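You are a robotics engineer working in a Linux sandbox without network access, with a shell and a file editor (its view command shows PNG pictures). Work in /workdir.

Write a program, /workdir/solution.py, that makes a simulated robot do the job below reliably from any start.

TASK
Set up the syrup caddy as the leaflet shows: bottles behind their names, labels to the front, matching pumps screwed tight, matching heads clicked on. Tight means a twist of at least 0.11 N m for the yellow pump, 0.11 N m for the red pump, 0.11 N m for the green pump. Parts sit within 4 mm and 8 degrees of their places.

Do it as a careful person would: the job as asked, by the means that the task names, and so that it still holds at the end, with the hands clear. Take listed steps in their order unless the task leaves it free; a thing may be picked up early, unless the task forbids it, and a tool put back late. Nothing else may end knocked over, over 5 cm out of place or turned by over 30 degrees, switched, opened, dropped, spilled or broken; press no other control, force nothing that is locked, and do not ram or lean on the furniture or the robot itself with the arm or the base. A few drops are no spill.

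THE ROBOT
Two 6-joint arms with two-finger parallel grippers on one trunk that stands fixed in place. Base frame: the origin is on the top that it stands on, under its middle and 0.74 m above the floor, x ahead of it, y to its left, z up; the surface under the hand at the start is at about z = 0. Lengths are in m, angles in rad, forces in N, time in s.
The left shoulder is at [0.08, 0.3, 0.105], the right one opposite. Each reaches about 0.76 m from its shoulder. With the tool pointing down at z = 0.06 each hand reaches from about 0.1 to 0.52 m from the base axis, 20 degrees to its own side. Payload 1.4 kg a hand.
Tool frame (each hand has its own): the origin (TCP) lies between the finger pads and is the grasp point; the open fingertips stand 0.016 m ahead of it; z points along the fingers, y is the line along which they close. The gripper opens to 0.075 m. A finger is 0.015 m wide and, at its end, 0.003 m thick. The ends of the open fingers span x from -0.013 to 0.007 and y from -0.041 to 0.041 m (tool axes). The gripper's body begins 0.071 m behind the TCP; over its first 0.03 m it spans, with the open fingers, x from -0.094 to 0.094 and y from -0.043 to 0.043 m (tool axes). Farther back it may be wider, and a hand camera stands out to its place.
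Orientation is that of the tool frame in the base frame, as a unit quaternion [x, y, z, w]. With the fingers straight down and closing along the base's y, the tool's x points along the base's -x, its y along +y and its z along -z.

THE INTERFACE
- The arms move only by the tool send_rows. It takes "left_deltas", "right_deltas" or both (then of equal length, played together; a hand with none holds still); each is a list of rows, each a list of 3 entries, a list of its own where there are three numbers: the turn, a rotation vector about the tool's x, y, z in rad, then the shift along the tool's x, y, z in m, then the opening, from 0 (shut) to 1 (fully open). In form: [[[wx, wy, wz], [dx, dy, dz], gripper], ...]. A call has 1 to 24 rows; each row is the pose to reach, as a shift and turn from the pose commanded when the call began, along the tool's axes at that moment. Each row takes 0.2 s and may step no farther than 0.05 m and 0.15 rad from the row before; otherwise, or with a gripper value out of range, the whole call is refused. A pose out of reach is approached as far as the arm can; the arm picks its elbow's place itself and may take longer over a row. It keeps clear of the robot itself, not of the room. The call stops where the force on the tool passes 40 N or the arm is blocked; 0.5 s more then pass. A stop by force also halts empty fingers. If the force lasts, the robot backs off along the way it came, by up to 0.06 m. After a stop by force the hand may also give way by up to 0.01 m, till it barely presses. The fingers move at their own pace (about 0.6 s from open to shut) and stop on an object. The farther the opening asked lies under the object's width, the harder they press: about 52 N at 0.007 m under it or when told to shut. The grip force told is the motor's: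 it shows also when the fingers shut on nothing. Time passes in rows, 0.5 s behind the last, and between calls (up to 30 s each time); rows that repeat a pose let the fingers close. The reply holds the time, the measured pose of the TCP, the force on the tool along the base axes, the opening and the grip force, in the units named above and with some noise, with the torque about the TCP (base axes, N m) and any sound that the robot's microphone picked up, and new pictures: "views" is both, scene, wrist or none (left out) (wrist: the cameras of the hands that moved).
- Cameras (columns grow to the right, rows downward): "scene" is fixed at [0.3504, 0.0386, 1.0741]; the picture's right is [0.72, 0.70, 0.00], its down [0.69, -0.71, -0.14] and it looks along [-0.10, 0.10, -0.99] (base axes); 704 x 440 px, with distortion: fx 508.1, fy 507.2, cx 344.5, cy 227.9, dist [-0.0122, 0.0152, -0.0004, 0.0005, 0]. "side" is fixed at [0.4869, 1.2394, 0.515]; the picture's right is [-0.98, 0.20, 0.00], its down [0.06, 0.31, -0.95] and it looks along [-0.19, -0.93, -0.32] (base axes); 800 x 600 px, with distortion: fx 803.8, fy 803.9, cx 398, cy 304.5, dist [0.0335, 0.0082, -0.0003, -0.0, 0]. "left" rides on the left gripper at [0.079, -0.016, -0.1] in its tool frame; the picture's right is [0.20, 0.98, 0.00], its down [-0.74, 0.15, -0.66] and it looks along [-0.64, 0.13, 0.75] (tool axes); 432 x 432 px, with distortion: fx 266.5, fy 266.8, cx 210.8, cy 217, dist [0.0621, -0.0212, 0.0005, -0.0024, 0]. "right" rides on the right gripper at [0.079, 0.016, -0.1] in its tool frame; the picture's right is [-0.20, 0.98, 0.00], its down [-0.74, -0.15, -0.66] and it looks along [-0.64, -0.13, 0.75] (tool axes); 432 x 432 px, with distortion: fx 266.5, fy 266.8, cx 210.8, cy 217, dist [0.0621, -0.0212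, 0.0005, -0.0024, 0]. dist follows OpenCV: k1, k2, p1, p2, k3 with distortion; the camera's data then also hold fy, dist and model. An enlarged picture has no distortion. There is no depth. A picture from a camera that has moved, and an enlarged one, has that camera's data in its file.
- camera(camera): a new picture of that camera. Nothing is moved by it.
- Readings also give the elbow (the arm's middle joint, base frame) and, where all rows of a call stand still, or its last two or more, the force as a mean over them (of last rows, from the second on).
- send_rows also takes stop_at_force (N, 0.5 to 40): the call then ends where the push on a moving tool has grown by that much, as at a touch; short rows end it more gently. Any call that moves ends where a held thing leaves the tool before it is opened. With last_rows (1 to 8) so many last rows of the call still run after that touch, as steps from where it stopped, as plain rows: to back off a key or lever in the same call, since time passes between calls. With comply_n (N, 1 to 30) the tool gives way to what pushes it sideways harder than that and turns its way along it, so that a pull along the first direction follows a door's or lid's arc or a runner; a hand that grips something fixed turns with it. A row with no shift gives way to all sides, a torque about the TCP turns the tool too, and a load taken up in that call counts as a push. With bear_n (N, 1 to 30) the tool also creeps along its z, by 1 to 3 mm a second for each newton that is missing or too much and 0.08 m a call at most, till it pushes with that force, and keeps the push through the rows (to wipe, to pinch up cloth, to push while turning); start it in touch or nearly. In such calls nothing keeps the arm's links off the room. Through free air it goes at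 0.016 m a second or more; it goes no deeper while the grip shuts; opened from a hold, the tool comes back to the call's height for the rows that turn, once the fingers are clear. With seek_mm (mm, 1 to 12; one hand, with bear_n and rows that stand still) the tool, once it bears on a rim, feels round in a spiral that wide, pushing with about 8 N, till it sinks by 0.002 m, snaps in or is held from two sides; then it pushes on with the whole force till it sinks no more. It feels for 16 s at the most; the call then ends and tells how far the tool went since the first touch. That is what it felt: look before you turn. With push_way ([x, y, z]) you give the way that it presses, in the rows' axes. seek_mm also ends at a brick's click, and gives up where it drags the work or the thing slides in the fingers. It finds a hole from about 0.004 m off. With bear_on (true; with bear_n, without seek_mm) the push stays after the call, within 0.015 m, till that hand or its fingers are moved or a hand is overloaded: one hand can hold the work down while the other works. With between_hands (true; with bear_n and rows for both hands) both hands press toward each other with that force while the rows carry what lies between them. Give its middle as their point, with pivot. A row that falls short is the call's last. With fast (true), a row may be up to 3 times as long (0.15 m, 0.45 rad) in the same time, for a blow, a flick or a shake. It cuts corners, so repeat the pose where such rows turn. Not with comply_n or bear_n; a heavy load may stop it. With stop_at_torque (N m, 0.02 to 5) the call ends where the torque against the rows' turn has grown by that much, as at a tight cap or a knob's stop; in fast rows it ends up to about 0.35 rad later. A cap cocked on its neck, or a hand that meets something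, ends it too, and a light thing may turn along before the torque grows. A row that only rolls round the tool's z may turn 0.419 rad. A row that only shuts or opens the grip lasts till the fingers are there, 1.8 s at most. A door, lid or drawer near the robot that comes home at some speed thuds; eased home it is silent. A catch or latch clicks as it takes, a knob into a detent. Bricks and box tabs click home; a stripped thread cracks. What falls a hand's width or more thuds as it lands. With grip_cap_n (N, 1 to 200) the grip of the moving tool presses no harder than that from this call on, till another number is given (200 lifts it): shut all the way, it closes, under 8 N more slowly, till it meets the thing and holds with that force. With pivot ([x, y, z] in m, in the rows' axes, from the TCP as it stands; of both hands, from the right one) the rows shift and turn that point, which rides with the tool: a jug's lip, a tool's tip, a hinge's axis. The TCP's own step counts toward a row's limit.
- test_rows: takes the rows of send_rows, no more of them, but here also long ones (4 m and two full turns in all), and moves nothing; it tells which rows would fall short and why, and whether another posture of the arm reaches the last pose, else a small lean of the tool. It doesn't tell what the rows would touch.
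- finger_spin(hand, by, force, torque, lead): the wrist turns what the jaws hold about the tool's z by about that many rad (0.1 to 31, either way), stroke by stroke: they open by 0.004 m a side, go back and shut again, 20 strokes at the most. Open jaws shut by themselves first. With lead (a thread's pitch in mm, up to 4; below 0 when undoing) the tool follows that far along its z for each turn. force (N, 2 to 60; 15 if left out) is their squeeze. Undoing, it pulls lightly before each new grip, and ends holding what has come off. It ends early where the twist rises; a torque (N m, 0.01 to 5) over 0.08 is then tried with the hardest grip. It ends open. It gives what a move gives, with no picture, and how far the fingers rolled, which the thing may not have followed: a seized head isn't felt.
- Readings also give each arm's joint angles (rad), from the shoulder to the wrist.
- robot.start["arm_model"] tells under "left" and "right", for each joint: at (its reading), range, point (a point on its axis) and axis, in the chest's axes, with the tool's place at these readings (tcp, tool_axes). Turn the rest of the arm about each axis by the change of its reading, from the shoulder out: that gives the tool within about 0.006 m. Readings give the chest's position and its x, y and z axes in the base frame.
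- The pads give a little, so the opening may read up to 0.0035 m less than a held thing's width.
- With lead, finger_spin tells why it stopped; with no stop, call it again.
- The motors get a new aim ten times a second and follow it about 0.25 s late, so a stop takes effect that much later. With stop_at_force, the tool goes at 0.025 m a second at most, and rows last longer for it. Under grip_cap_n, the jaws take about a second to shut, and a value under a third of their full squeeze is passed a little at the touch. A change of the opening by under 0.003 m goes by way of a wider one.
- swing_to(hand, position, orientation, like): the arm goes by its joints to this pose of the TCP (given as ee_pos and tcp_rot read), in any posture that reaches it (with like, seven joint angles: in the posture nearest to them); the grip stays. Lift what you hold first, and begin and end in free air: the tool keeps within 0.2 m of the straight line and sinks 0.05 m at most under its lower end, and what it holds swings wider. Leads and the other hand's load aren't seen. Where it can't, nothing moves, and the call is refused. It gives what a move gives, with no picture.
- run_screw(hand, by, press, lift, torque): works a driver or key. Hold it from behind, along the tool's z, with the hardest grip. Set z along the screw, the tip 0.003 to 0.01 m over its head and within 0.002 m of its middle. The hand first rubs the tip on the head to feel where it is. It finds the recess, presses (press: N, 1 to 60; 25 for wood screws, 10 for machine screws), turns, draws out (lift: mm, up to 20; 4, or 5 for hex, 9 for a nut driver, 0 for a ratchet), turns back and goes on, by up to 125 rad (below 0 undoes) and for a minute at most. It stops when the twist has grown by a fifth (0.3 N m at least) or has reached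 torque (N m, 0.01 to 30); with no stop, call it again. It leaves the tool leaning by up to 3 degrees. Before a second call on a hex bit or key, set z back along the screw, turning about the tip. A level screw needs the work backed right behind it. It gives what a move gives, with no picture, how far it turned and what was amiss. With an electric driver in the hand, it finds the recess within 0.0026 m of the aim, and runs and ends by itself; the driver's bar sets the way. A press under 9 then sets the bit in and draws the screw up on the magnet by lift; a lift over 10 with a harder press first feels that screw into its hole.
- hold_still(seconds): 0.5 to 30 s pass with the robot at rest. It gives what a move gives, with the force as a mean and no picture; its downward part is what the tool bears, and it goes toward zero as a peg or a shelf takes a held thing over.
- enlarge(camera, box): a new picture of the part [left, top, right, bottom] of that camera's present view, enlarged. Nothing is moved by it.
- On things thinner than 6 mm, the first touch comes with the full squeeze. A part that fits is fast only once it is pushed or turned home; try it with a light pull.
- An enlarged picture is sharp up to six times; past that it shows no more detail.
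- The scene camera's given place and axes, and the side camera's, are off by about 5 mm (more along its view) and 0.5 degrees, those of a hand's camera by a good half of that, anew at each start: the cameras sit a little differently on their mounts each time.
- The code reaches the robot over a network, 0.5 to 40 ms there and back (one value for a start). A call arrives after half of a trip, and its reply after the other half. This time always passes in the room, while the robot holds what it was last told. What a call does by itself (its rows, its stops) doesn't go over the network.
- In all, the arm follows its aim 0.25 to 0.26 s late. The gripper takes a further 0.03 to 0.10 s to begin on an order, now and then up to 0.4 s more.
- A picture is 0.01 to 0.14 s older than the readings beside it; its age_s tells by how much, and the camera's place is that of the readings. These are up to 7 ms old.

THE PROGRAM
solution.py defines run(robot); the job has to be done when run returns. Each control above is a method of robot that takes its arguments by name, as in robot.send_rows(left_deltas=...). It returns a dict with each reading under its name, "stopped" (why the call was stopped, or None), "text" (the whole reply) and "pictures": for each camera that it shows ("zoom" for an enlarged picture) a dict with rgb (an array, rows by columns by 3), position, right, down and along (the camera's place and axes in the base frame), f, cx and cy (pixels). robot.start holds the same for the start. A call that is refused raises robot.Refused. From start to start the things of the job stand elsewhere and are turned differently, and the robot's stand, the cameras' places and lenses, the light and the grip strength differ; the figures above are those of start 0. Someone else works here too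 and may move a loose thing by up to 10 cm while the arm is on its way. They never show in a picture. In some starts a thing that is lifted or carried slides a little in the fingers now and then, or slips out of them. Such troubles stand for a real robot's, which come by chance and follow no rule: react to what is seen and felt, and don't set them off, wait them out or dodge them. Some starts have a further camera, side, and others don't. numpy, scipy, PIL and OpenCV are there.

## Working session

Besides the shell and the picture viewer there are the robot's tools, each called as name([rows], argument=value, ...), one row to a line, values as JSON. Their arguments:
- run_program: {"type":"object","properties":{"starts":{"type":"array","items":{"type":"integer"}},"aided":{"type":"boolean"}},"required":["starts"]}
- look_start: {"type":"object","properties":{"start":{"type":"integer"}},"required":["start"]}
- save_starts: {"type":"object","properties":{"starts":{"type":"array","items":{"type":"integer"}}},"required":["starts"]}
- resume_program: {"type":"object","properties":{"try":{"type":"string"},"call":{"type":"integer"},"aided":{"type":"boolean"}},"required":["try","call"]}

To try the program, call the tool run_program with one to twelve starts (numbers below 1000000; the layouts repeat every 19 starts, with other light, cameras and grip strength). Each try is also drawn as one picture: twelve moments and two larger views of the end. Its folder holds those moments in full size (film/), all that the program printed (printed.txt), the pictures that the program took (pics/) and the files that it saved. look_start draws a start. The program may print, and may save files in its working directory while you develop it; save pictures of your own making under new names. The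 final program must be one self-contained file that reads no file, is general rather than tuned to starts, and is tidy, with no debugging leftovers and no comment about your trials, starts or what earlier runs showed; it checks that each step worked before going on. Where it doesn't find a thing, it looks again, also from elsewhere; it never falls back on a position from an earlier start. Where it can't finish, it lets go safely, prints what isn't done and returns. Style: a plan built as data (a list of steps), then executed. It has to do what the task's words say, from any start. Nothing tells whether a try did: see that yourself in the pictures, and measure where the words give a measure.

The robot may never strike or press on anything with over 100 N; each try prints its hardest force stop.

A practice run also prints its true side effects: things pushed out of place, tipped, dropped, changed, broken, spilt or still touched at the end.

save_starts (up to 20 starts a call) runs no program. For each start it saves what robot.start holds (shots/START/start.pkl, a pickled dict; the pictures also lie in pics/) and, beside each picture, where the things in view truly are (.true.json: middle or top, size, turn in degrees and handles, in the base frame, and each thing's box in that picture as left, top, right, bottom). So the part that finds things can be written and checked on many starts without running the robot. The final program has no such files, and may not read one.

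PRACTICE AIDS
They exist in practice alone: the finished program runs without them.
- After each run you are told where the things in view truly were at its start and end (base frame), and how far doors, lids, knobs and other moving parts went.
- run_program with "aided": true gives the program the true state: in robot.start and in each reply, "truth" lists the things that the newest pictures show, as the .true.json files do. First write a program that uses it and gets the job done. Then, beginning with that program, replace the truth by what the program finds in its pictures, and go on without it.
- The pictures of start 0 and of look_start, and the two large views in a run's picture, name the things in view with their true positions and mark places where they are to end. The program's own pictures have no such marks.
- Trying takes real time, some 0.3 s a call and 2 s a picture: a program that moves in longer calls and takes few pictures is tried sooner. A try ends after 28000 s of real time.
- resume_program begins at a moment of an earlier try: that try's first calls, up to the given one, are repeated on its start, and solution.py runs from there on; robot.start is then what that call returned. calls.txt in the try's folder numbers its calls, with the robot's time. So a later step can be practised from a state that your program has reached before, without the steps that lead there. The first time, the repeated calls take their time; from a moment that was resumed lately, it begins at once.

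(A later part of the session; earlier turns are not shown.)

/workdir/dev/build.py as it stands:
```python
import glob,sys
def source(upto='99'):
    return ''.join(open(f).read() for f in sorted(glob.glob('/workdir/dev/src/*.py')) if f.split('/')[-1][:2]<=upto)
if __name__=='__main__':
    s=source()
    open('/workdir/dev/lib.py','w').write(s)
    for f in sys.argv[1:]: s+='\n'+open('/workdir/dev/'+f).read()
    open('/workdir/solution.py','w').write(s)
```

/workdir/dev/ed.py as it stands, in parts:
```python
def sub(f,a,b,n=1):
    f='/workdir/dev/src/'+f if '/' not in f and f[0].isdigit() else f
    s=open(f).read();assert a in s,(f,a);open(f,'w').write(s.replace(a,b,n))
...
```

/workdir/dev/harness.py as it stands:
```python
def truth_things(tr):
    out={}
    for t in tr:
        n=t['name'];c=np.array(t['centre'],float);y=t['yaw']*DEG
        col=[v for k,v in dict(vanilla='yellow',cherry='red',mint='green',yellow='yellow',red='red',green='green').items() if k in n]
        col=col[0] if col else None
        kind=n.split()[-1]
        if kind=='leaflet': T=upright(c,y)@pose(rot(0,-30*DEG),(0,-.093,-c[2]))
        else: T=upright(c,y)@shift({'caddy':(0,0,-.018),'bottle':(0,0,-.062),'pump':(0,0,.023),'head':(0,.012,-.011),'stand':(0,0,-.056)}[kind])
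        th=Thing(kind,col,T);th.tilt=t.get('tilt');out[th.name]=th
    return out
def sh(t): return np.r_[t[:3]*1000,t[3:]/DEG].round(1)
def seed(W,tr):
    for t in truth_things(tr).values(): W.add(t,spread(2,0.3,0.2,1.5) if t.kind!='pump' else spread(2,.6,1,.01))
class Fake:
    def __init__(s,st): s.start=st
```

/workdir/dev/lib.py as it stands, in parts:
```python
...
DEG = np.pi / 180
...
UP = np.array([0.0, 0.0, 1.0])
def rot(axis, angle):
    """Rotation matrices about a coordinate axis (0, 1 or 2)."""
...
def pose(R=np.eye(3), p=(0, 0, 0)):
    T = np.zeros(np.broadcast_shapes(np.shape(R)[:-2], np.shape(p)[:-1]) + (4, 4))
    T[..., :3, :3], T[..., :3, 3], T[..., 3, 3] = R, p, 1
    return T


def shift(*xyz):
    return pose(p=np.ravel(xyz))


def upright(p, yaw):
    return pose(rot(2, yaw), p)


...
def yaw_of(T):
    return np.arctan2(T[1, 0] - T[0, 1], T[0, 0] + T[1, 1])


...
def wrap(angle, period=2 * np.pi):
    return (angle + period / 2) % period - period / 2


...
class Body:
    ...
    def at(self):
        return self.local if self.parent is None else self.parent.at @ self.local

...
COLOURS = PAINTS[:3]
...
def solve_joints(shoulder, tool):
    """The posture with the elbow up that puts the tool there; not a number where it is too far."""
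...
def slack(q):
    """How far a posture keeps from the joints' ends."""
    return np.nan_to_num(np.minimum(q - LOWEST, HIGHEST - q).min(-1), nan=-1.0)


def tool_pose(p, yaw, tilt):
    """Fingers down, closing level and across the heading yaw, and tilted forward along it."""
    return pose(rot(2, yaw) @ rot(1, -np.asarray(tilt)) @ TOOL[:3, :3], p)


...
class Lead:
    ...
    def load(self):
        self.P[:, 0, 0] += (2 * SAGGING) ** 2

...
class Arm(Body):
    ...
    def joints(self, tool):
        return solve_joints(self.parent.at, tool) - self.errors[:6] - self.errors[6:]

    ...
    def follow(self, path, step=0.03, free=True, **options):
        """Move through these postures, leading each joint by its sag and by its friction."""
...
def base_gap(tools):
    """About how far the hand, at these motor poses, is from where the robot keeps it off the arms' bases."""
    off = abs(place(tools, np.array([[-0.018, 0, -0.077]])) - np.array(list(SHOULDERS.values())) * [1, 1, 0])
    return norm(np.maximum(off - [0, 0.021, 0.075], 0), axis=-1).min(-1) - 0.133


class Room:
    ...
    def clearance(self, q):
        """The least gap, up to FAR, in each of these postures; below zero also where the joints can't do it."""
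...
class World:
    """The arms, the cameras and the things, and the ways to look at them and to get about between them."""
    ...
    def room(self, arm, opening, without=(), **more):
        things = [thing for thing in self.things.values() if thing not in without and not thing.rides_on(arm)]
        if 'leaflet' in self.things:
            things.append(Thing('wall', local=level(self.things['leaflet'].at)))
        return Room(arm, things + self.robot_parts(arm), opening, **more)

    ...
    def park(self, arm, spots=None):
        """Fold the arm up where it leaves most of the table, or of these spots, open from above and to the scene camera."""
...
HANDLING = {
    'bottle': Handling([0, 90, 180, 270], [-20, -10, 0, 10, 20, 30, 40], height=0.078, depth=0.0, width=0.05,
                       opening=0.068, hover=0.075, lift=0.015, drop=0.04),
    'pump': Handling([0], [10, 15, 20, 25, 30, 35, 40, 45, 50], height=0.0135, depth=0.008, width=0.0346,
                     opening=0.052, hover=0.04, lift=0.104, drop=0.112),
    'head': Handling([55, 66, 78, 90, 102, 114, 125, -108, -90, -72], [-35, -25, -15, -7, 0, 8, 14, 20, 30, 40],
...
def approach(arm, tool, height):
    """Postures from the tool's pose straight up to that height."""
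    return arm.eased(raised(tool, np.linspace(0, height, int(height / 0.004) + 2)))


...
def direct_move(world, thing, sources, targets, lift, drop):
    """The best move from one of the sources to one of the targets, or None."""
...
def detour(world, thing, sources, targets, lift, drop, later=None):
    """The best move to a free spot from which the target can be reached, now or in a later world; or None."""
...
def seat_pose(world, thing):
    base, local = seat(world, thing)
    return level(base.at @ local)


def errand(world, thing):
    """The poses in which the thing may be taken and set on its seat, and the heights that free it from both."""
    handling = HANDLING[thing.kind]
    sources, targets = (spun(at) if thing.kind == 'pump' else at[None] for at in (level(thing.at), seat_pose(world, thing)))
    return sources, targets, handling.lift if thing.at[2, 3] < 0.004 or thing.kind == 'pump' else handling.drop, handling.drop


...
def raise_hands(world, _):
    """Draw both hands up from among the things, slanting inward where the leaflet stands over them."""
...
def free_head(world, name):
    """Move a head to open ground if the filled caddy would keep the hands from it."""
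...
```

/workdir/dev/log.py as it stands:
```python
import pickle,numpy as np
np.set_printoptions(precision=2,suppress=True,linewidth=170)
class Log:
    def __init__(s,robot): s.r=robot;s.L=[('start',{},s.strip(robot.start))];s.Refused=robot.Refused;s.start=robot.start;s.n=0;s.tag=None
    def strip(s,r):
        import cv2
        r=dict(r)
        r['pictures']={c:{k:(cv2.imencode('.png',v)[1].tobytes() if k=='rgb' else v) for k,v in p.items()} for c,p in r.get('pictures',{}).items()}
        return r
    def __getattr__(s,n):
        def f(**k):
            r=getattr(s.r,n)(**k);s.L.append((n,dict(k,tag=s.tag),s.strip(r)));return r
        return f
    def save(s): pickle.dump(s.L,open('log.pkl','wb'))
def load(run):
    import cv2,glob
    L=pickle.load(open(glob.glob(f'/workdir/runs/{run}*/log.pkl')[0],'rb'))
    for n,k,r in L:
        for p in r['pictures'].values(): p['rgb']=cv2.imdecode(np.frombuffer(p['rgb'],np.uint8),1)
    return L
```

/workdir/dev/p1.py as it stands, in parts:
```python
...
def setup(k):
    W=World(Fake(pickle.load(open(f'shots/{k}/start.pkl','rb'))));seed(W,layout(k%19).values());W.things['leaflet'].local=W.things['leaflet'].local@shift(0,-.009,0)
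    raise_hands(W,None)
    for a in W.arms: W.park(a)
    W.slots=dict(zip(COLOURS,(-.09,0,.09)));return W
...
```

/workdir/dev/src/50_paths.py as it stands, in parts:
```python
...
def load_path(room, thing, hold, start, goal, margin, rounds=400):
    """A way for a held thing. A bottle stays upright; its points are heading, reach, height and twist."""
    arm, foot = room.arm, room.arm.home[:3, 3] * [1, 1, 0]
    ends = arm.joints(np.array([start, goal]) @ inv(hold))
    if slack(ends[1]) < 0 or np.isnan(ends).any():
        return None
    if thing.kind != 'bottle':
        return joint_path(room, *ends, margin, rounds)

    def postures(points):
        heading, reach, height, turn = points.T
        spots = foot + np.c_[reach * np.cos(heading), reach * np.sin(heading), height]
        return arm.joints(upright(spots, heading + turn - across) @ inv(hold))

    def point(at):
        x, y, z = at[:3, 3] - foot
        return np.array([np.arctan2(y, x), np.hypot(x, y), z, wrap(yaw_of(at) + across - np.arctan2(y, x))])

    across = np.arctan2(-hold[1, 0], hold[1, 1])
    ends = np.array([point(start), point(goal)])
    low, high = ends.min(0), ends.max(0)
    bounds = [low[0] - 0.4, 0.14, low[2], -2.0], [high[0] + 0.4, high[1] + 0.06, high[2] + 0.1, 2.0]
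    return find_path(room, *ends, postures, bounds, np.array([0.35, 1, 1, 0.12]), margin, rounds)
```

```bash
cd /workdir/dev; cat lay.py ed.py; python3 build.py; (timeout 550 python3 p1.py 6 15 17 > /tmp/a.txt 2>&1 &) ; timeout 550 python3 p1.py 0 1 2 3 4 5 7 8; cat /tmp/a.txt
```

```text
import sys,json,glob,pickle;sys.path.insert(0,'dev')
import numpy as np,cv2
def truth(s):
    out={}
    for f in glob.glob(f'/workdir/shots/{s}/pics/*.true.json'):
        for t in json.load(open(f))['things']: out[t['name']]=t
    return out
def layout(k):
    out={}
    for s in (k+19,k):
        out.update(truth(s))
    return out
if __name__=='__main__':
    ims=[]
    for k in range(19):
        tr=layout(k);st=pickle.load(open(f'shots/{k}/start.pkl','rb'))
        im=np.full((400,400,3),255,np.uint8);P=lambda p:(int(200-p[1]*400),int(340-p[0]*400))
        for n,t in tr.items():
            c=np.array(t['centre'][:2]);y=np.radians(t['yaw']);R=np.array([[np.cos(y),-np.sin(y)],[np.sin(y),np.cos(y)]]);s=np.array(t['size'][:2])/2
            col=(0,200,220) if 'yellow' in n or 'vanilla' in n else (0,0,220) if 'red' in n or 'cherry' in n else (0,160,0) if 'green' in n or 'mint' in n else (90,90,90)
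            pts=[P(c+R@(s*[a,b])) for a,b in((-1,-1),(1,-1),(1,1),(-1,1))]
            cv2.polylines(im,[np.array(pts)],True,col,1);cv2.line(im,pts[0],pts[1],col,3)
        for b in((0.06,0.3),(0.06,-0.3),(0,0)): cv2.circle(im,P(b),18,(0,0,0),1)
        for h in('left','right'): cv2.drawMarker(im,P(st[h+'_ee_pos']),(255,0,0))
        cv2.putText(im,f'{k} n={len(tr)}',(5,15),0,.5,(0,0,0));cv2.rectangle(im,(0,0),(399,399),(0,0,0))
        ims.append(im[20:])
        cv2.putText(ims[-1],f'{k} n={len(tr)}',(5,15),0,.5,(0,0,0))
    ims.append(ims[0]*0)
    cv2.imwrite('dev/m.png',np.vstack([np.hstack(ims[i:i+5]) for i in range(0,20,5)]))
def sub(f,a,b,n=1):
    f='/workdir/dev/src/'+f if '/' not in f and f[0].isdigit() else f
    s=open(f).read();assert a in s,(f,a);open(f,'w').write(s.replace(a,b,n))
def cut(f,a,b,new):
    """replace from a up to (not including) b; b None = end"""
    f='/workdir/dev/src/'+f if '/' not in f and f[0].isdigit() else f
    s=open(f).read();i=s.index(a);j=len(s) if b is None else s.index(b,i+1);open(f,'w').write(s[:i]+new+s[j:])
 0  [y l0/2.6] | | l0/210 l0/210 l0/210 | l14/1.9 l40/2.7 l14/1.9(b29) 4s
 1  | | r0/210 r0/210 r0/210 | r30/2.4 r14/2.0 r14/2.2 2s
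 2  [r r0/2.6] | | l0/210 l0/210 l0/210 | l20/2.2 l14/1.8 l14/2.4 3s
 3  [y l-15/3.5(b11)] [g r0/2.5] | | l0/210 l0/210 l0/210 | l20/2.1 l14/1.9(b18) l14/1.5 3s
 4  | | l0/210 l0/210 l0/210 | l14/2.3(b12) l14/2.0 l14/2.2 2s
 5  [y l-25/3.9(b8)] | | l0/210 l0/210 l0/210 | l20/2.3(b11) l30/2.0 l20/2.0 3s
 7  | | l0/210 l0/210 l0/210 | l40/3.5 l30/2.3 l14/2.1 2s
 8  [y l0/2.9] [r l0/3.1] | | l0/210 l0/210 l0/210 | l14/1.9 l20/1.9 l40/2.3(b17) 3s
 6  | | l0/210 l0/210 l0/210 | --------- l20/1.8 l20/1.4 3s
15  | [r r30/1.8] l0/1.5 | l0/210 l0/210 l0/210 | l40/2.3 l14/2.2 --------- 4s
17  [y l-7/3.2(b13)] [r l0/2.7] | [g l30/1.7] --------- | l0/210 l0/210 l0/210 | l20/2.1 l14/1.8 l14/1.9 12s
```

```bash
cd /workdir; ls runs shots | head -100; ls shots/6 shots/6/pics
```

```text
runs:
002_start1
003_start1
005_start0
006_start15
007_start0
007_start1
007_start8
008_start12
009_start0
010_start8
011_start8
012_start8
013_start8
014_start8
015_start8
016_start2
016_start4
017_start2
017_start4
017_start5
017_start7
018_start2
018_start6
019_start38
019_start39
019_start40
019_start41
019_start42
019_start43
019_start44
019_start45
019_start46
019_start47
019_start48
019_start49
020_start6

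shots:
0
1
10
11
12
13
14
15
16
17
18
19
2
20
21
22
23
24
25
26
27
28
29
3
30
31
32
33
34
35
36
37
39
4
5
6
7
8
9
shots/6:
pics
start.pkl

shots/6/pics:
000_left.json
000_left.png
000_left.true.json
000_right.json
000_right.png
000_right.true.json
000_scene.json
000_scene.png
000_scene.true.json
000_side.json
000_side.png
000_side.true.json
```

```bash
cd /workdir; python3 dev/lay.py; cd dev; python3 p1.py 9 10 11 12 13 14 16 18
```

```text
 9  | [y l0/1.8] l0/1.5 | l0/210 l0/210 l0/210 | l20/2.1 l14/1.8 l40/2.1 3s
10  | | l0/210 l0/210 l0/210 | l40/3.1 l20/1.9 l40/2.7 2s
11  | | l0/210 l0/210 l0/210 | l20/2.1 l14/1.8 l14/1.7 3s
12  | | l0/210 l0/210 l0/210 | l14/2.1 l14/2.2 l40/2.5 2s
13  [r r-7/3.3] | | l0/210 l0/210 l0/210 | l30/2.7 l14/2.0 l30/2.6 3s
14  | | l8/195 l0/210 l0/210 | l20/2.8 l14/2.1 l14/2.5 3s
16  [y l-15/3.6(b13)] | | l0/210 l0/210 l0/210 | l14/2.1(b18) l40/2.2(b29) l14/1.6 2s
18  | | l0/210 l0/210 l0/210 | l40/3.0 l40/2.8(b20) l40/2.7 3s
```

View /workdir/dev/m.png

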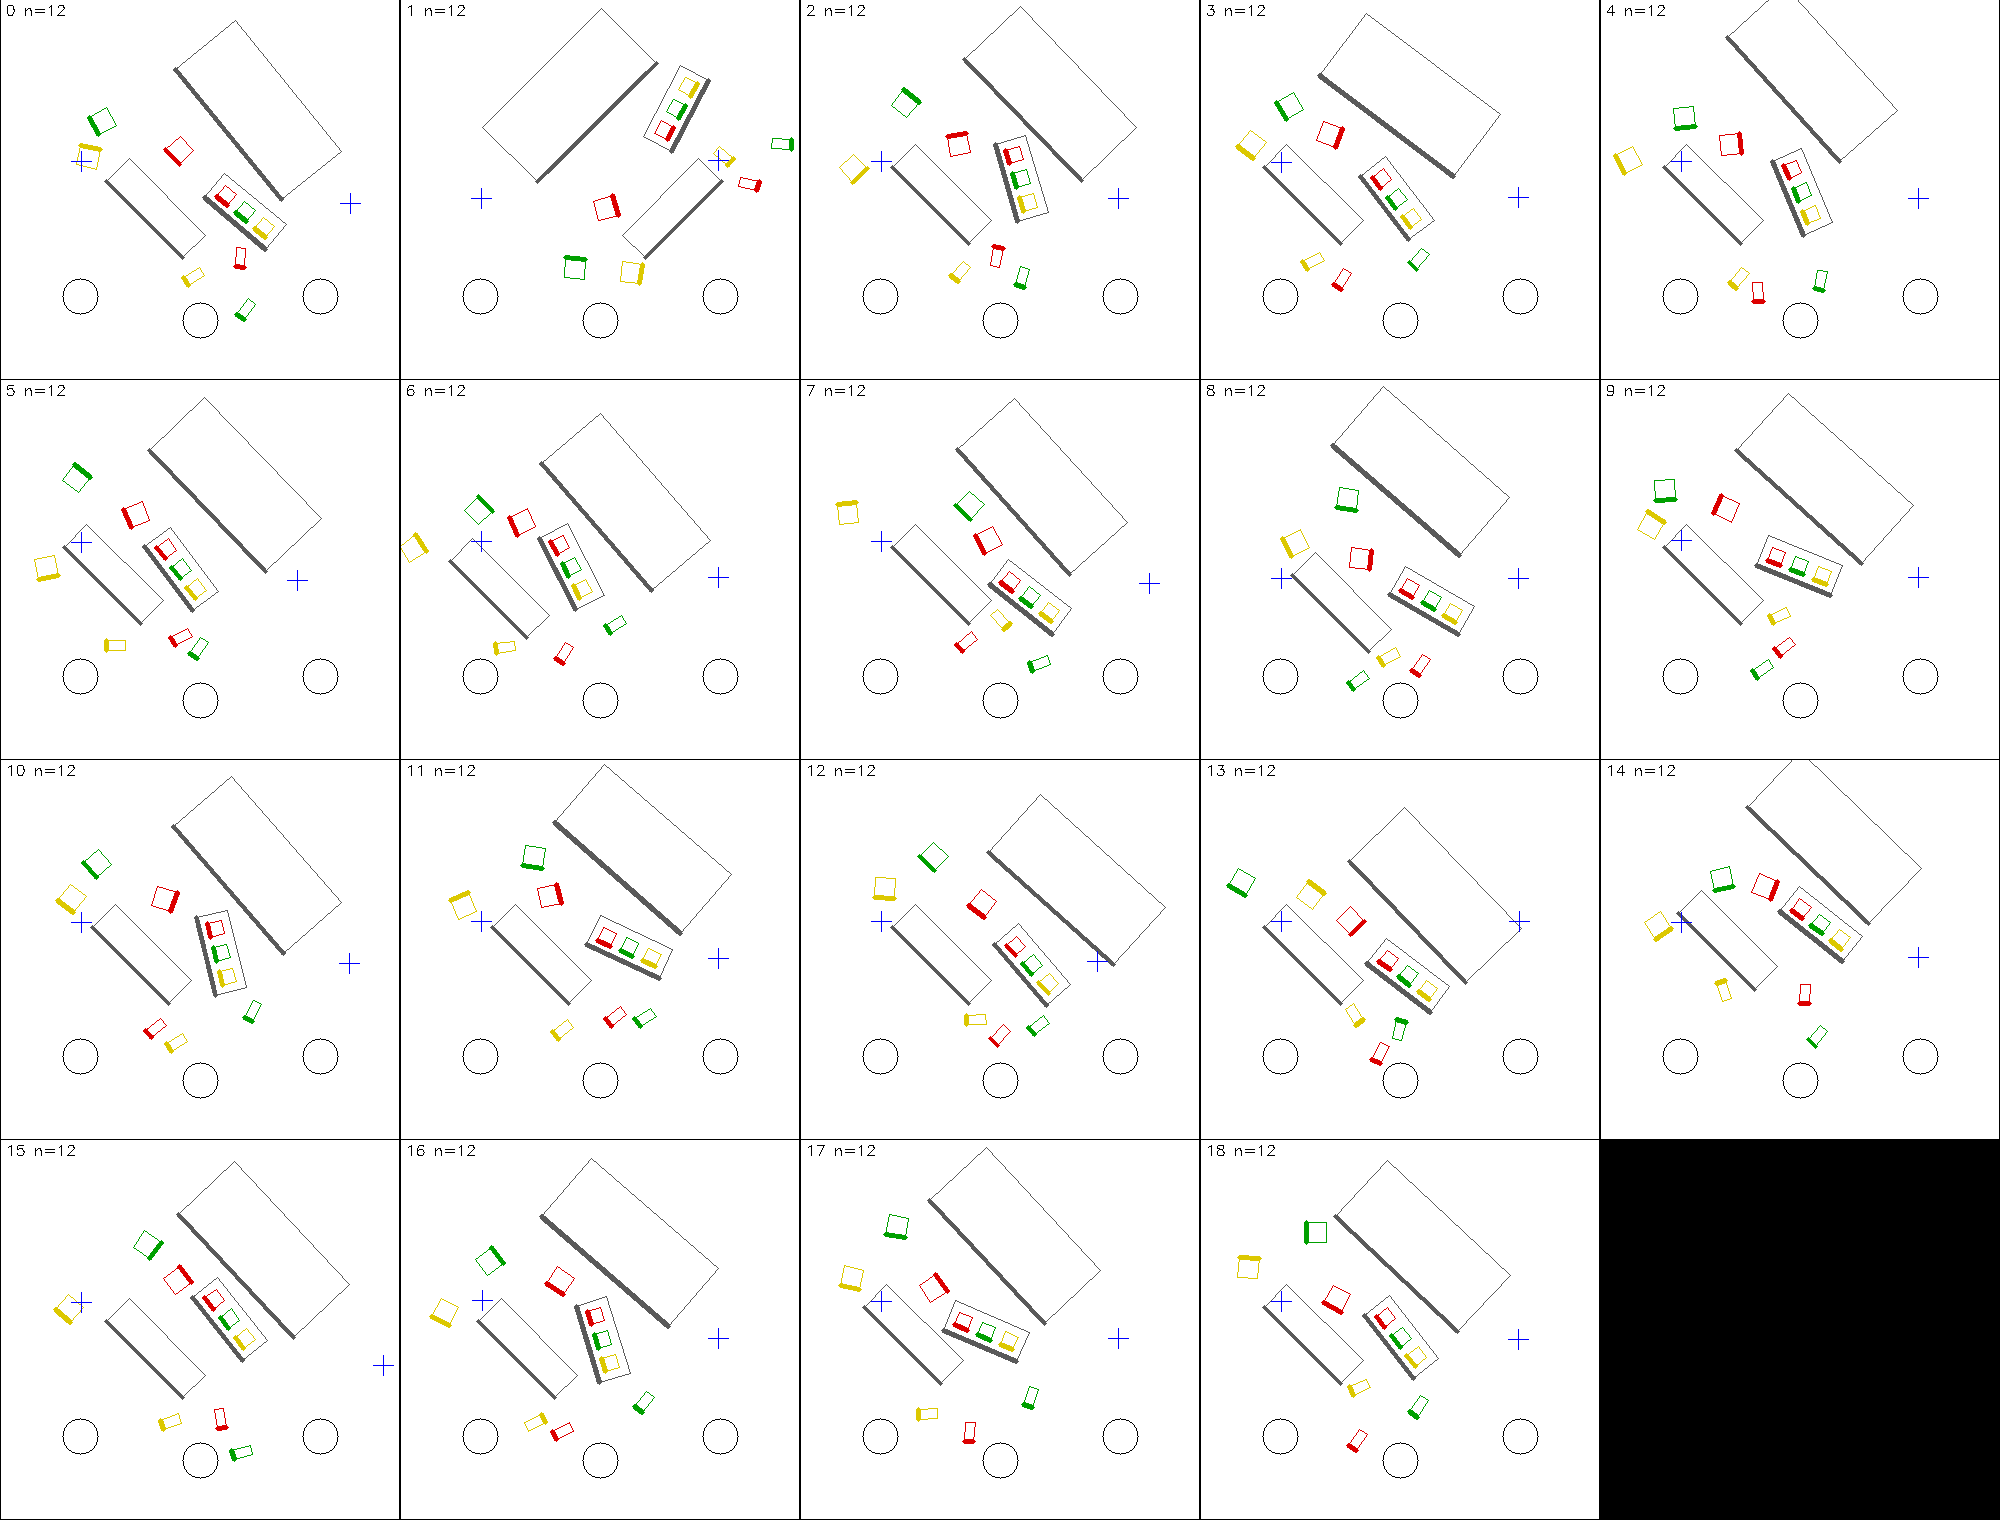

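```bash
cd /workdir/dev; cat > p6.py <<'E'
from p1 import *
import itertools
for k,name in((6,'yellow head'),(15,'green head')):
    W=setup(k);t=W.things[name];print(k,t.at[:3,3],yaw_of(t.at)/DEG,[a.q/DEG for a in W.arms])
    G=np.array(list(itertools.product(range(-180,180,10),range(-40,46,5),(-20,-10,0,10,20),(0.008,0.012))))
    g=tool_pose(0.0125*UP,G[:,0]*DEG,G[:,1]*DEG)@pose(rot(0,G[:,2]*DEG))@pose(p=G[:,3:]*[0,0,-1])
    for a in W.arms:
        tools=t.at@g;q=a.joints(tools);sl=slack(q);bg=base_gap(tools);ok=sl>0.02
        R=W.room(a,0.04,without=[t]);cl=np.full(len(G),-1.);cl[ok]=R.clearance(q[ok])
        sp=abs(wrap(G[:,0]*DEG-np.pi/2,np.pi))<41*DEG
        for side in(0,10,20):
            m=ok&sp&(abs(G[:,2])==side);i=np.flatnonzero(m);i=i[np.argsort(-np.minimum(cl[i]+.002,bg[i]))[:3]]
            print(a.hand,side,m.sum(),[(tuple(G[j]),round(cl[j]*1e3,1),round(bg[j]*1e3,1),round(sl[j],2)) for j in i].__repr__().replace('np.float64',''))
E
python3 p6.py; cat pr2.py | head -40
```

```text
6 [0.13 0.23 0.  ] -172.0 [array([34.38, -5.73, 57.3 , 80.21,  0.  ,  0.  ]), array([  0.  , -28.65,  77.35,  80.21,   0.  ,   0.  ])]
left 0 445 [(((50.0), (-40.0), (0.0), (0.008)), (-16.8), (-15.0), (0.41)), (((60.0), (-25.0), (0.0), (0.012)), (-15.7), (-15.7), (0.44)), (((60.0), (-30.0), (0.0), (0.012)), (-18.4), (-11.9), (0.41))]
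left 10 897 [(((60.0), (-35.0), (10.0), (0.012)), (0.1), (2.8), (0.34)), (((60.0), (-35.0), (10.0), (0.008)), (-1.7), (0.8), (0.36)), (((60.0), (-30.0), (10.0), (0.012)), (-0.8), (-0.7), (0.37))]
left 20 898 [(((50.0), (-20.0), (20.0), (0.012)), (-1.8), (-0.4), (0.35)), (((50.0), (-25.0), (20.0), (0.012)), (-3.0), (1.9), (0.34)), (((50.0), (-20.0), (20.0), (0.008)), (-4.0), (-2.4), (0.36))]
right 0 120 [(((-70.0), (45.0), (0.0), (0.012)), (3.0), (5.8), (1.03)), (((-70.0), (45.0), (0.0), (0.008)), (2.9), (2.9), (1.03)), (((-80.0), (45.0), (0.0), (0.012)), (1.5), (2.9), (1.16))]
right 10 231 [(((-60.0), (45.0), (10.0), (0.012)), (3.1), (4.9), (1.08)), (((-70.0), (40.0), (-10.0), (0.012)), (3.0), (4.3), (0.79)), (((-80.0), (40.0), (-10.0), (0.012)), (1.7), (3.4), (0.97))]
right 20 218 [(((-50.0), (45.0), (20.0), (0.012)), (0.6), (6.2), (1.11)), (((-80.0), (40.0), (-20.0), (0.012)), (0.3), (9.1), (0.73)), (((-80.0), (35.0), (-20.0), (0.012)), (0.2), (4.1), (0.56))]
15 [ 0.02 -0.12  0.  ] -166.0 [array([91.67, -5.73, 57.3 , 80.21,  0.  ,  0.  ]), array([-22.92, -28.65,  77.35,  80.21,   0.  ,   0.  ])]
left 0 225 [(((130.0), (20.0), (0.0), (0.012)), (5.1), (45.4), (0.64)), (((130.0), (15.0), (0.0), (0.012)), (4.8), (39.4), (0.57)), (((130.0), (15.0), (0.0), (0.008)), (3.4), (38.0), (0.58))]
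left 10 462 [(((120.0), (0.0), (10.0), (0.012)), (4.8), (28.8), (0.55)), (((130.0), (0.0), (10.0), (0.012)), (4.8), (32.8), (0.6)), (((130.0), (5.0), (10.0), (0.012)), (4.4), (38.1), (0.67))]
left 20 442 [(((130.0), (-5.0), (20.0), (0.012)), (0.9), (39.2), (0.76)), (((100.0), (10.0), (-20.0), (0.012)), (0.6), (28.3), (0.22)), (((110.0), (10.0), (-20.0), (0.012)), (0.6), (23.2), (0.11))]
right 0 354 [(((-110.0), (25.0), (0.0), (0.012)), (6.6), (15.1), (0.41)), (((-60.0), (30.0), (0.0), (0.012)), (6.3), (10.7), (0.38)), (((-120.0), (30.0), (0.0), (0.012)), (6.3), (10.2), (0.37))]
right 10 711 [(((50.0), (-10.0), (-10.0), (0.012)), (4.0), (22.0), (0.04)), (((50.0), (-15.0), (-10.0), (0.012)), (3.7), (17.3), (0.13)), (((50.0), (-20.0), (-10.0), (0.012)), (3.5), (13.0), (0.2))]
right 20 718 [(((-120.0), (45.0), (20.0), (0.012)), (0.6), (15.9), (0.2)), (((-130.0), (45.0), (20.0), (0.012)), (0.6), (25.5), (0.22)), (((-50.0), (45.0), (-20.0), (0.012)), (0.6), (26.9), (0.51))]
import sys,pickle,glob,os;os.chdir('/workdir');sys.path.insert(0,'dev')
from lib import *
from scipy.optimize import minimize
np.set_printoptions(precision=0,suppress=True,linewidth=170)
o=sum([pickle.load(open(f,'rb'))[0] for f in glob.glob('runs/*/probe.pkl')],[])
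o=[x for x in o if 'other arm' not in x[-1]]
T=np.array([x[2] for x in o]);T[:,:3,3]-=[.06,.3,0];T[:,:3,3]*=1000;ok=np.array(['no clear' not in x[-1] for x in o])
def gap(p,K):
    S=p[:4*K].reshape(K,4);bx,by,z0,z1,hy=p[4*K:]
    P=place(T,S[:,:3]*[1,0,1])-[bx,0,0];P[...,2]-=np.clip(P[...,2],z0,z1);P[...,1]-=np.clip(P[...,1],-abs(hy),abs(hy))
    return (norm(P,axis=-1)-S[:,3]).min(1)
rs=np.random.default_rng(0)
for K in(1,2,3):
    best=[]
    for t in range(8):
        p0=np.r_[np.c_[rs.uniform(-60,40,K),np.zeros(K),rs.uniform(-130,0,K),rs.uniform(90,140,K)].ravel(),0,0,rs.uniform(0,60),rs.uniform(70,140),rs.uniform(0,30)]
        f=lambda p:np.logaddexp(0,-gap(p,K)*np.where(ok,1,-1)/2).clip(0,5).sum()+.002*np.logaddexp(0,-gap(p,K)*np.where(ok,1,-1)).sum()
        r=minimize(f,p0,method='Powell');r=minimize(f,r.x);best.append((r.fun,r.x))
    v,p=min(best,key=lambda b:b[0]);g=gap(p,K);print(K,round(v,1),p,'bad with gap>0',np.sort(g[~ok&(g>0)]),'ok with gap<0',np.sort(g[ok&(g<0)]))
```

```bash
cd /workdir/dev; cat > p6.py <<'E'
from p1 import *
import itertools
for k,name in((6,'yellow head'),):
    W=setup(k);t=W.things[name]
    for a in W.arms:
      for off in(0.008,0.014,0.02):
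        G=np.array(list(itertools.product(range(-180,180,10),range(-40,46,5),(-off,off),(0.008,0.012))))
        g=tool_pose(0.0125*UP,G[:,0]*DEG,G[:,1]*DEG)@pose(p=G[:,3:]*[0,0,-1]+G[:,2:3]*[0,1,0])
        tools=t.at@g;q=a.joints(tools);sl=slack(q);bg=base_gap(tools);ok=sl>0.02
        R=W.room(a,0.034+2*off,without=[t]);cl=np.full(len(G),-1.);cl[ok]=R.clearance(q[ok])
        sp=abs(wrap(G[:,0]*DEG-np.pi/2,np.pi))<41*DEG
        m=ok&sp;i=np.flatnonzero(m);i=i[np.argsort(-np.minimum(cl[i]*2+.002,bg[i]))[:4]]
        print(a.hand,off,[(tuple(G[j]),round(cl[j]*1e3,1),round(bg[j]*1e3,1),round(sl[j],2)) for j in i].__repr__().replace('np.float64','').replace('(','').replace(')',''))
E
python3 p6.py; grep -n "head" ../runs/018_start6/printed.txt | head; grep -c . ../runs/020_start6/printed.txt; head -30 ../runs/020_start6/printed.txt
```

```text
left 0.008 [60.0, -35.0, 0.008, 0.012, -2.9, -2.3, 0.4, 60.0, -40.0, 0.008, 0.008, -3.8, -0.5, 0.39, 60.0, -35.0, 0.008, 0.008, -3.8, -3.8, 0.41, 60.0, -40.0, 0.008, 0.012, -5.5, 1.3, 0.37]
left 0.014 [50.0, -35.0, 0.014, 0.012, -8.4, -5.4, 0.42, 50.0, -30.0, 0.014, 0.012, -8.4, -8.4, 0.45, 50.0, -35.0, 0.014, 0.008, -8.8, -6.7, 0.44, 50.0, -30.0, 0.014, 0.008, -9.6, -9.6, 0.46]
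left 0.02 [80.0, 0.0, 0.02, 0.012, -13.1, -12.1, 0.49, 80.0, 0.0, 0.02, 0.008, -13.1, -12.9, 0.48, 80.0, -5.0, 0.02, 0.008, -13.6, -8.8, 0.52, 80.0, -5.0, 0.02, 0.012, -13.8, -7.9, 0.52]
right 0.008 [-60.0, 45.0, 0.008, 0.012, 2.8, 6.7, 0.93, -70.0, 45.0, -0.008, 0.012, 1.0, 8.3, 1.02, -70.0, 45.0, 0.008, 0.012, 2.7, 3.8, 1.04, -70.0, 40.0, -0.008, 0.012, 2.5, 2.5, 1.02]
right 0.014 [-60.0, 45.0, 0.014, 0.012, 3.5, 6.1, 0.93, -70.0, 40.0, -0.014, 0.012, 2.6, 4.7, 1.01, -60.0, 45.0, 0.014, 0.008, 1.2, 3.0, 0.93, -70.0, 45.0, -0.014, 0.012, 0.3, 10.5, 1.02]
right 0.02 [-60.0, 45.0, 0.02, 0.012, 5.7, 5.7, 0.94, -50.0, 45.0, 0.02, 0.012, 1.0, 9.0, 0.84, -50.0, 40.0, 0.02, 0.012, 2.8, 2.8, 0.78, -60.0, 45.0, 0.02, 0.008, 2.7, 2.7, 0.94]
1:Could not get the yellow head within reach: the right arm was stopped: stopped in row 14 (right hand): the force on the tool passed its limit at 40 N (the readings are from after the stop); the commanded pose is now the measured one. 33
2:Could not get the yellow head within reach: the right hand does not see the stand. 49
3:Could not get the yellow head within reach: the right arm fell short of a pose. 74
4:Could not click the yellow head on: the left arm fell short of a pose. 445
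5:Could not click the red head on: the red head is not where it was thought to be. 464
6:  FOUND red head [134. 165.   0.] tilt 0 was [126.  84.  -0.] 477
7:Could not click the yellow head on: no hand can take the yellow head to its place. 509
8:Could not click the yellow head on: the left arm fell short of a pose. 558
9:Could not click the yellow head on: the left arm fell short of a pose. 574
10:Not done: click the yellow head on.
0
```

```bash
cd /workdir/dev; cat r4.py; python3 - <<'E'
import pickle,glob,collections,re,numpy as np
for f in glob.glob('/workdir/runs/*/probe.pkl'):
    o=pickle.load(open(f,'rb'));print(f,[len(x) for x in o])
    for part in o:
        print(collections.Counter(re.sub(r'[-\d.]+','#',x[-1])[:200] for x in part).most_common(6))
E
```

```text
import traceback
def say(*a): pass
def run(robot):
    R=Log(robot);W=World(R);out=[];rs=np.random.default_rng(0)
    try:
        raise_hands(W,None)
        for a in W.arms: W.park(a)
        for a,b in((0,0),(0,0),(1,0),(0,2)):
            arm=W.arms[a];c=W.arms[b].home[:3,3]*[1,1,0] if b<2 else np.zeros(3);n=0
            while n<120:
                h=rs.uniform(-2.0,0) if b<2 else rs.uniform(-1.6,1.6);r=rs.uniform(.06,.19)
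                T=tool_pose(c+[r*np.cos(h),r*np.sin(h),rs.choice([.02,.06,.1])],rs.uniform(-4,4),rs.uniform(-.5,.6));q=solve_joints(arm.home,T)
                if slack(q)<.03 or q[1:4].sum()<FLATTEST: continue
                g=W.room(arm,.044).clearance(q[None])[0]
                if g<-.015: continue
                S=inv(arm.aim)@T;n+=1
                t=robot.test_rows(**{arm.hand+'_deltas':[[Rotation.from_matrix(S[:3,:3]).as_rotvec().tolist(),S[:3,3].tolist(),.6]]})
                out.append((a,b,T,q,g,t['text']))
        pickle.dump((out,[a.q for a in W.arms]),open('probe.pkl','wb'))
    except Exception: print(traceback.format_exc()[-300:])
/workdir/runs/020_start6/probe.pkl [480, 2]
[('every row is in reach', 180), ('left hand would fall short: row # (row #: joint # at its end (# is at the shoulder); short by # m and # rad; another posture of the arm reaches the last pose)', 150), ('left hand would fall short: row # (row #: joint # at its end (# is at the shoulder); short by # m and # rad; no clear posture reaches the last pose from here; it does with the tool turned by [#, #, #]', 35), ('left hand would fall short: row # (row #: joint # at its end (# is at the shoulder); short by # m and # rad; no clear posture reaches the last pose from here)', 27), ('right hand would fall short: row # (row #: joint # at its end (# is at the shoulder); short by # m and # rad; another posture of the arm reaches the last pose)', 21), ("right hand would fall short: row # (row #: the arm would meet the robot's body; short by # m and # rad; no clear posture reaches the last pose from here)", 14)]Traceback (most recent call last):
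  File "<stdin>", line 5, in <module>
    self.update(iterable, **kwds)
    ~~~~~~~~~~~^^^^^^^^^^^^^^^^^^
    _count_elements(self, iterable)
    ~~~~~~~~~~~~~~~^^^^^^^^^^^^^^^^
  File "<stdin>", line 5, in <genexpr>
    return _compile(pattern, flags).sub(repl, string, count)
           ~~~~~~~~~~~~~~~~~~~~~~~~~~~~^^^^^^^^^^^^^^^^^^^^^
TypeError: cannot use a string pattern on a bytes-like object
```

```bash
cd /workdir/dev; cat > r4.py <<'E'
import traceback
def say(*a): pass
def run(robot):
    R=Log(robot);W=World(R);H=upright((0.134,0.225,0),-172*DEG)
    try:
        tr=truth_things(robot.start['truth']);H=tr['yellow head'].at if 'yellow head' in tr else H;print(H[:3,3]*1000)
        raise_hands(W,None)
        for a in W.arms: W.park(a)
        def probe(arm,yaws,tilts):
            for y in yaws:
                s=''
                for t in tilts:
                    T=H@tool_pose(.0125*UP,y*DEG,t*DEG)@shift(0,0,-.012);q=solve_joints(arm.home,T)
                    if slack(q)<0: s+='   -';continue
                    S=inv(arm.aim)@T
                    x=robot.test_rows(**{arm.hand+'_deltas':[[Rotation.from_matrix(S[:3,:3]).as_rotvec().tolist(),S[:3,3].tolist(),.55]]})['text']
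                    s+=' %3.0f'%(base_gap(T)*1000)+('x' if 'no clear' in x else 'o' if 'every' in x else '?')
                print(arm.hand[0],y,s)
        L,Rr=W.arms
        probe(L,(50,60,80,100,125),(-35,-25,-15))
        for h in(None,1.9,-0.2):
            if h: L.follow(np.array([[h,-.85,1.45,1.45,0,0]]))
            print(L.q.round(1));probe(Rr,(-110,-90,-70,-55),(10,20,25,30,35,40,45))
    except Exception: print(traceback.format_exc()[-300:])
E
python3 build.py log.py harness.py r4.py
```

```text
(no output)
```

run_program(starts=[6], aided=true)

```text
start 6: the program ran to its end; ended at 26 s after 94 calls; force stops 0; side effects: none; picture: runs/021_start6/film.png
truly, at the start (base frame, m): small vanilla bottle middle [0.378, 0.469, 0.062], turned 34.0 degrees; small cherry bottle middle [0.445, 0.194, 0.062], turned -154.0 degrees; small mint bottle middle [0.473, 0.304, 0.062], turned 44.0 degrees; yellow pump middle [0.278, 0.043, 0.089], turned -153.0 degrees; yellow pump head middle [0.132, 0.237, 0.011], turned -172.0 degrees; red pump middle [0.388, 0.099, 0.089], turned -153.0 degrees; red pump head middle [0.117, 0.089, 0.011], turned -122.0 degrees; green pump middle [0.333, 0.071, 0.089], turned -153.0 degrees; green pump head middle [0.189, -0.04, 0.011], turned -147.0 degrees; syrup caddy middle [0.279, 0.251, 0.018], turned -135.0 degrees; pump stand middle [0.333, 0.071, 0.056], turned -153.0 degrees; syrup leaflet middle [0.495, -0.065, 0.133], turned -139.0 degrees
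truly, at the end (base frame, m): small vanilla bottle middle [0.378, 0.469, 0.062], turned 34.0 degrees; small cherry bottle middle [0.445, 0.194, 0.062], turned -154.0 degrees; small mint bottle middle [0.473, 0.304, 0.062], turned 44.0 degrees; yellow pump middle [0.278, 0.043, 0.089], turned -153.0 degrees; yellow pump head middle [0.132, 0.237, 0.011], turned -172.0 degrees; red pump middle [0.388, 0.099, 0.089], turned -153.0 degrees; red pump head middle [0.117, 0.089, 0.011], turned -122.0 degrees; green pump middle [0.333, 0.071, 0.089], turned -153.0 degrees; green pump head middle [0.189, -0.04, 0.011], turned -147.0 degrees; syrup caddy middle [0.279, 0.251, 0.018], turned -135.0 degrees; syrup leaflet middle [0.495, -0.065, 0.133], turned -139.0 degrees; pump stand middle [0.333, 0.071, 0.056], turned -153.0 degrees
[133.67 225.12   0.  ]
l 50  -17x -23x -29x
l 60   -8x -16x -23x
l 80    6x  -3x -13x
l 100   17x   6x  -5x
l 125   23o  12x  -0x
[ 0.6 -0.1  1.   1.4  0.   0. ]
r -110    - -32x -28x -24x -20x -16x -11x
r -90    - -28x -23x -17x -12x  -6x  -1x
r -70    - -26x -19x -13x  -6x  -0x   6x
r -55    - -25x -18x -11x  -4x   2o   9o
[ 1.9 -0.9  1.4  1.4  0.  -0. ]
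r -110    - -32x -28x -24x -20x -16x -11x
r -90    - -28x -23x -17x -12x  -6x  -1x
r -70    - -26x -19x -13x  -6x  -0x   6x
r -55    - -25x -18x -11x  -4x   2x   9x
[-0.2 -0.9  1.5  1.5 -0.   0. ]
r -110    - -32x -28x -24x -20x -16x -11x
r -90    - -28x -23x -17x -12x  -6x  -1x
r -70    - -26x -19x -13x  -6x  -0x   6x
r -55    - -25x -18x -11x  -4x   2o   9o
```

```bash
cd /workdir/dev; cat > p7.py <<'E'
from p1 import *
W=setup(17)
def aside(W,t,m): t.local=m.target;print('aside',t.name,f(m),t.at[:3,3],yaw_of(t.at)/DEG)
lib.shift_aside=aside
for c in COLOURS: free_head(W,f'{c} head')
for c in COLOURS[:2]: t=W.things[f'{c} bottle'];t.local=seat_pose(W,t)
t=W.things['green bottle'];print(t.at[:3,3],yaw_of(t.at)/DEG,seat_pose(W,t)[:3,3],[a.q/DEG for a in W.arms])
_w=lib.workable
def w(W,t,m):
    arm,h,hold=m.arm,HANDLING[t.kind],inv(m.grasp);room=W.room(arm,h.opening,without=[t])
    print('  ',f(m),[round(room.clearance(approach(arm,at@m.grasp,h.hover)[2:]).min()*1e3,1) for at in(m.source,m.target)],[arm.joints(at@m.grasp)/DEG for at in(m.source,m.target)],r:=_w(W,t,m));return r
lib.workable=w
m=direct_move(W,t,*errand(W,t));print(f(m))
m=detour(W,t,*errand(W,t));aside(W,t,m)
m=direct_move(W,t,*errand(W,t));print(f(m))
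E
python3 p7.py; grep -h "slots\|names" ../runs/01[78]*/say.txt | head -3
```

```text
aside yellow head l-7/3.2(b13) [0.18 0.07 0.  ] -149.99999999999997
aside red head l0/2.7 [ 0.14 -0.    0.  ] -149.99999999999997
[0.58 0.26 0.  ] -100.0 [0.25 0.15 0.01] [array([34.38, -5.73, 57.3 , 80.21,  0.  ,  0.  ]), array([  0.  , -28.65,  77.35,  80.21,   0.  ,   0.  ])]
   l30/1.4 [np.float64(38.0), np.float64(21.5)] [array([-4.19, 40.61, 62.52, 47.  , -2.9 , -5.03]), array([-35.98, -24.69, 134.72,  40.27,  -4.5 ,  -7.83])] False
   l40/1.5 [np.float64(21.3), np.float64(22.0)] [array([-3.83, 31.15, 81.84, 27.18, -3.96, -4.73]), array([-34.48, -34.33, 143.38,  31.43,  -6.74,  -8.09])] False
---------
   l30/1.7 [np.float64(38.0), np.float64(25.4)] [array([-4.19, 40.61, 62.52, 47.  , -2.9 , -5.03]), array([-20.02,  24.62,  87.49,  38.26,  -4.97,  -8.66])] True
aside green bottle l30/1.7 [0.49 0.14 0.  ] -120.00000000000001
   l10/1.2 [np.float64(50.0), np.float64(18.8)] [array([-21.27,  46.85,  48.53,  74.73,  -1.51,  -8.6 ]), array([-38.06,  -5.72, 117.78,  58.02,  -1.2 ,  -6.83])] False
   l20/1.3 [np.float64(44.6), np.float64(19.9)] [array([-20.68,  34.1 ,  70.71,  55.43,  -3.18,  -8.77]), array([-37.15, -15.15, 126.18,  49.15,  -2.68,  -7.38])] False
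   l30/1.4 [np.float64(25.4), np.float64(21.5)] [array([-20.02,  24.62,  87.49,  38.26,  -4.97,  -8.66]), array([-35.98, -24.69, 134.72,  40.27,  -4.5 ,  -7.83])] False
   l40/1.7 [np.float64(12.4), np.float64(22.0)] [array([-19.3 ,  17.19, 101.84,  21.46,  -6.85,  -8.23]), array([-34.48, -34.33, 143.38,  31.43,  -6.74,  -8.09])] False
   l-10/1.9 [np.float64(24.9), np.float64(42.2)] [array([-30.01,  43.88,  56.97,  79.16,  10.  , -89.99]), array([-54.77,  -4.69, 120.12,  66.28,   9.85, -80.08])] False
   l0/1.9 [np.float64(34.7), np.float64(40.8)] [array([-26.46,  44.41,  53.74,  81.86,  -0.  , -93.54]), array([-48.12,  -6.3 , 119.21,  67.09,  -0.  , -86.88])] False
---------
STEP read the names on the caddy 15
STEP read the names on the caddy 17
```

```bash
cd /workdir/dev; cat > e.py <<'E'
from ed import *
sub('50_paths.py',"high[2] + 0.1, 2.0]","0.24, 2.0]")
E
python3 e.py; python3 build.py; python3 p7.py | cut -c1-60,170-; cat ../runs/01[78]*/say.txt | grep -c . ; for r in 017_start2 017_start4 017_start5 017_start7 018_start2 018_start6; do grep -h -o '"name": "small [a-z]* bottle", "centre": \[[^]]*\]' -r ../runs/$r/*.json 2>/dev/null | tail -3; done; ls ../runs/018_start6
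```

```text
aside yellow head l-7/3.2(b13) [0.18 0.07 0.  ] -149.9999999
aside red head l0/2.7 [ 0.14 -0.    0.  ] -149.9999999999999
[0.58 0.26 0.  ] -100.0 [0.25 0.15 0.01] [array([34.38, -5.7
   l30/1.4 [np.float64(38.0), np.float64(21.5)] [array([-4.1
l30/1.4
   l30/1.7 [np.float64(38.0), np.float64(25.4)] [array([-4.1
aside green bottle l30/1.7 [0.49 0.14 0.  ] -120.00000000000
   l10/1.2 [np.float64(50.0), np.float64(18.8)] [array([-21.
   l20/1.3 [np.float64(44.6), np.float64(19.9)] [array([-20.
   l30/1.4 [np.float64(25.4), np.float64(21.5)] [array([-20.
l30/1.4
712
calls.txt
film
film.png
log.pkl
pics
printed.txt
say.txt
solution.py
```

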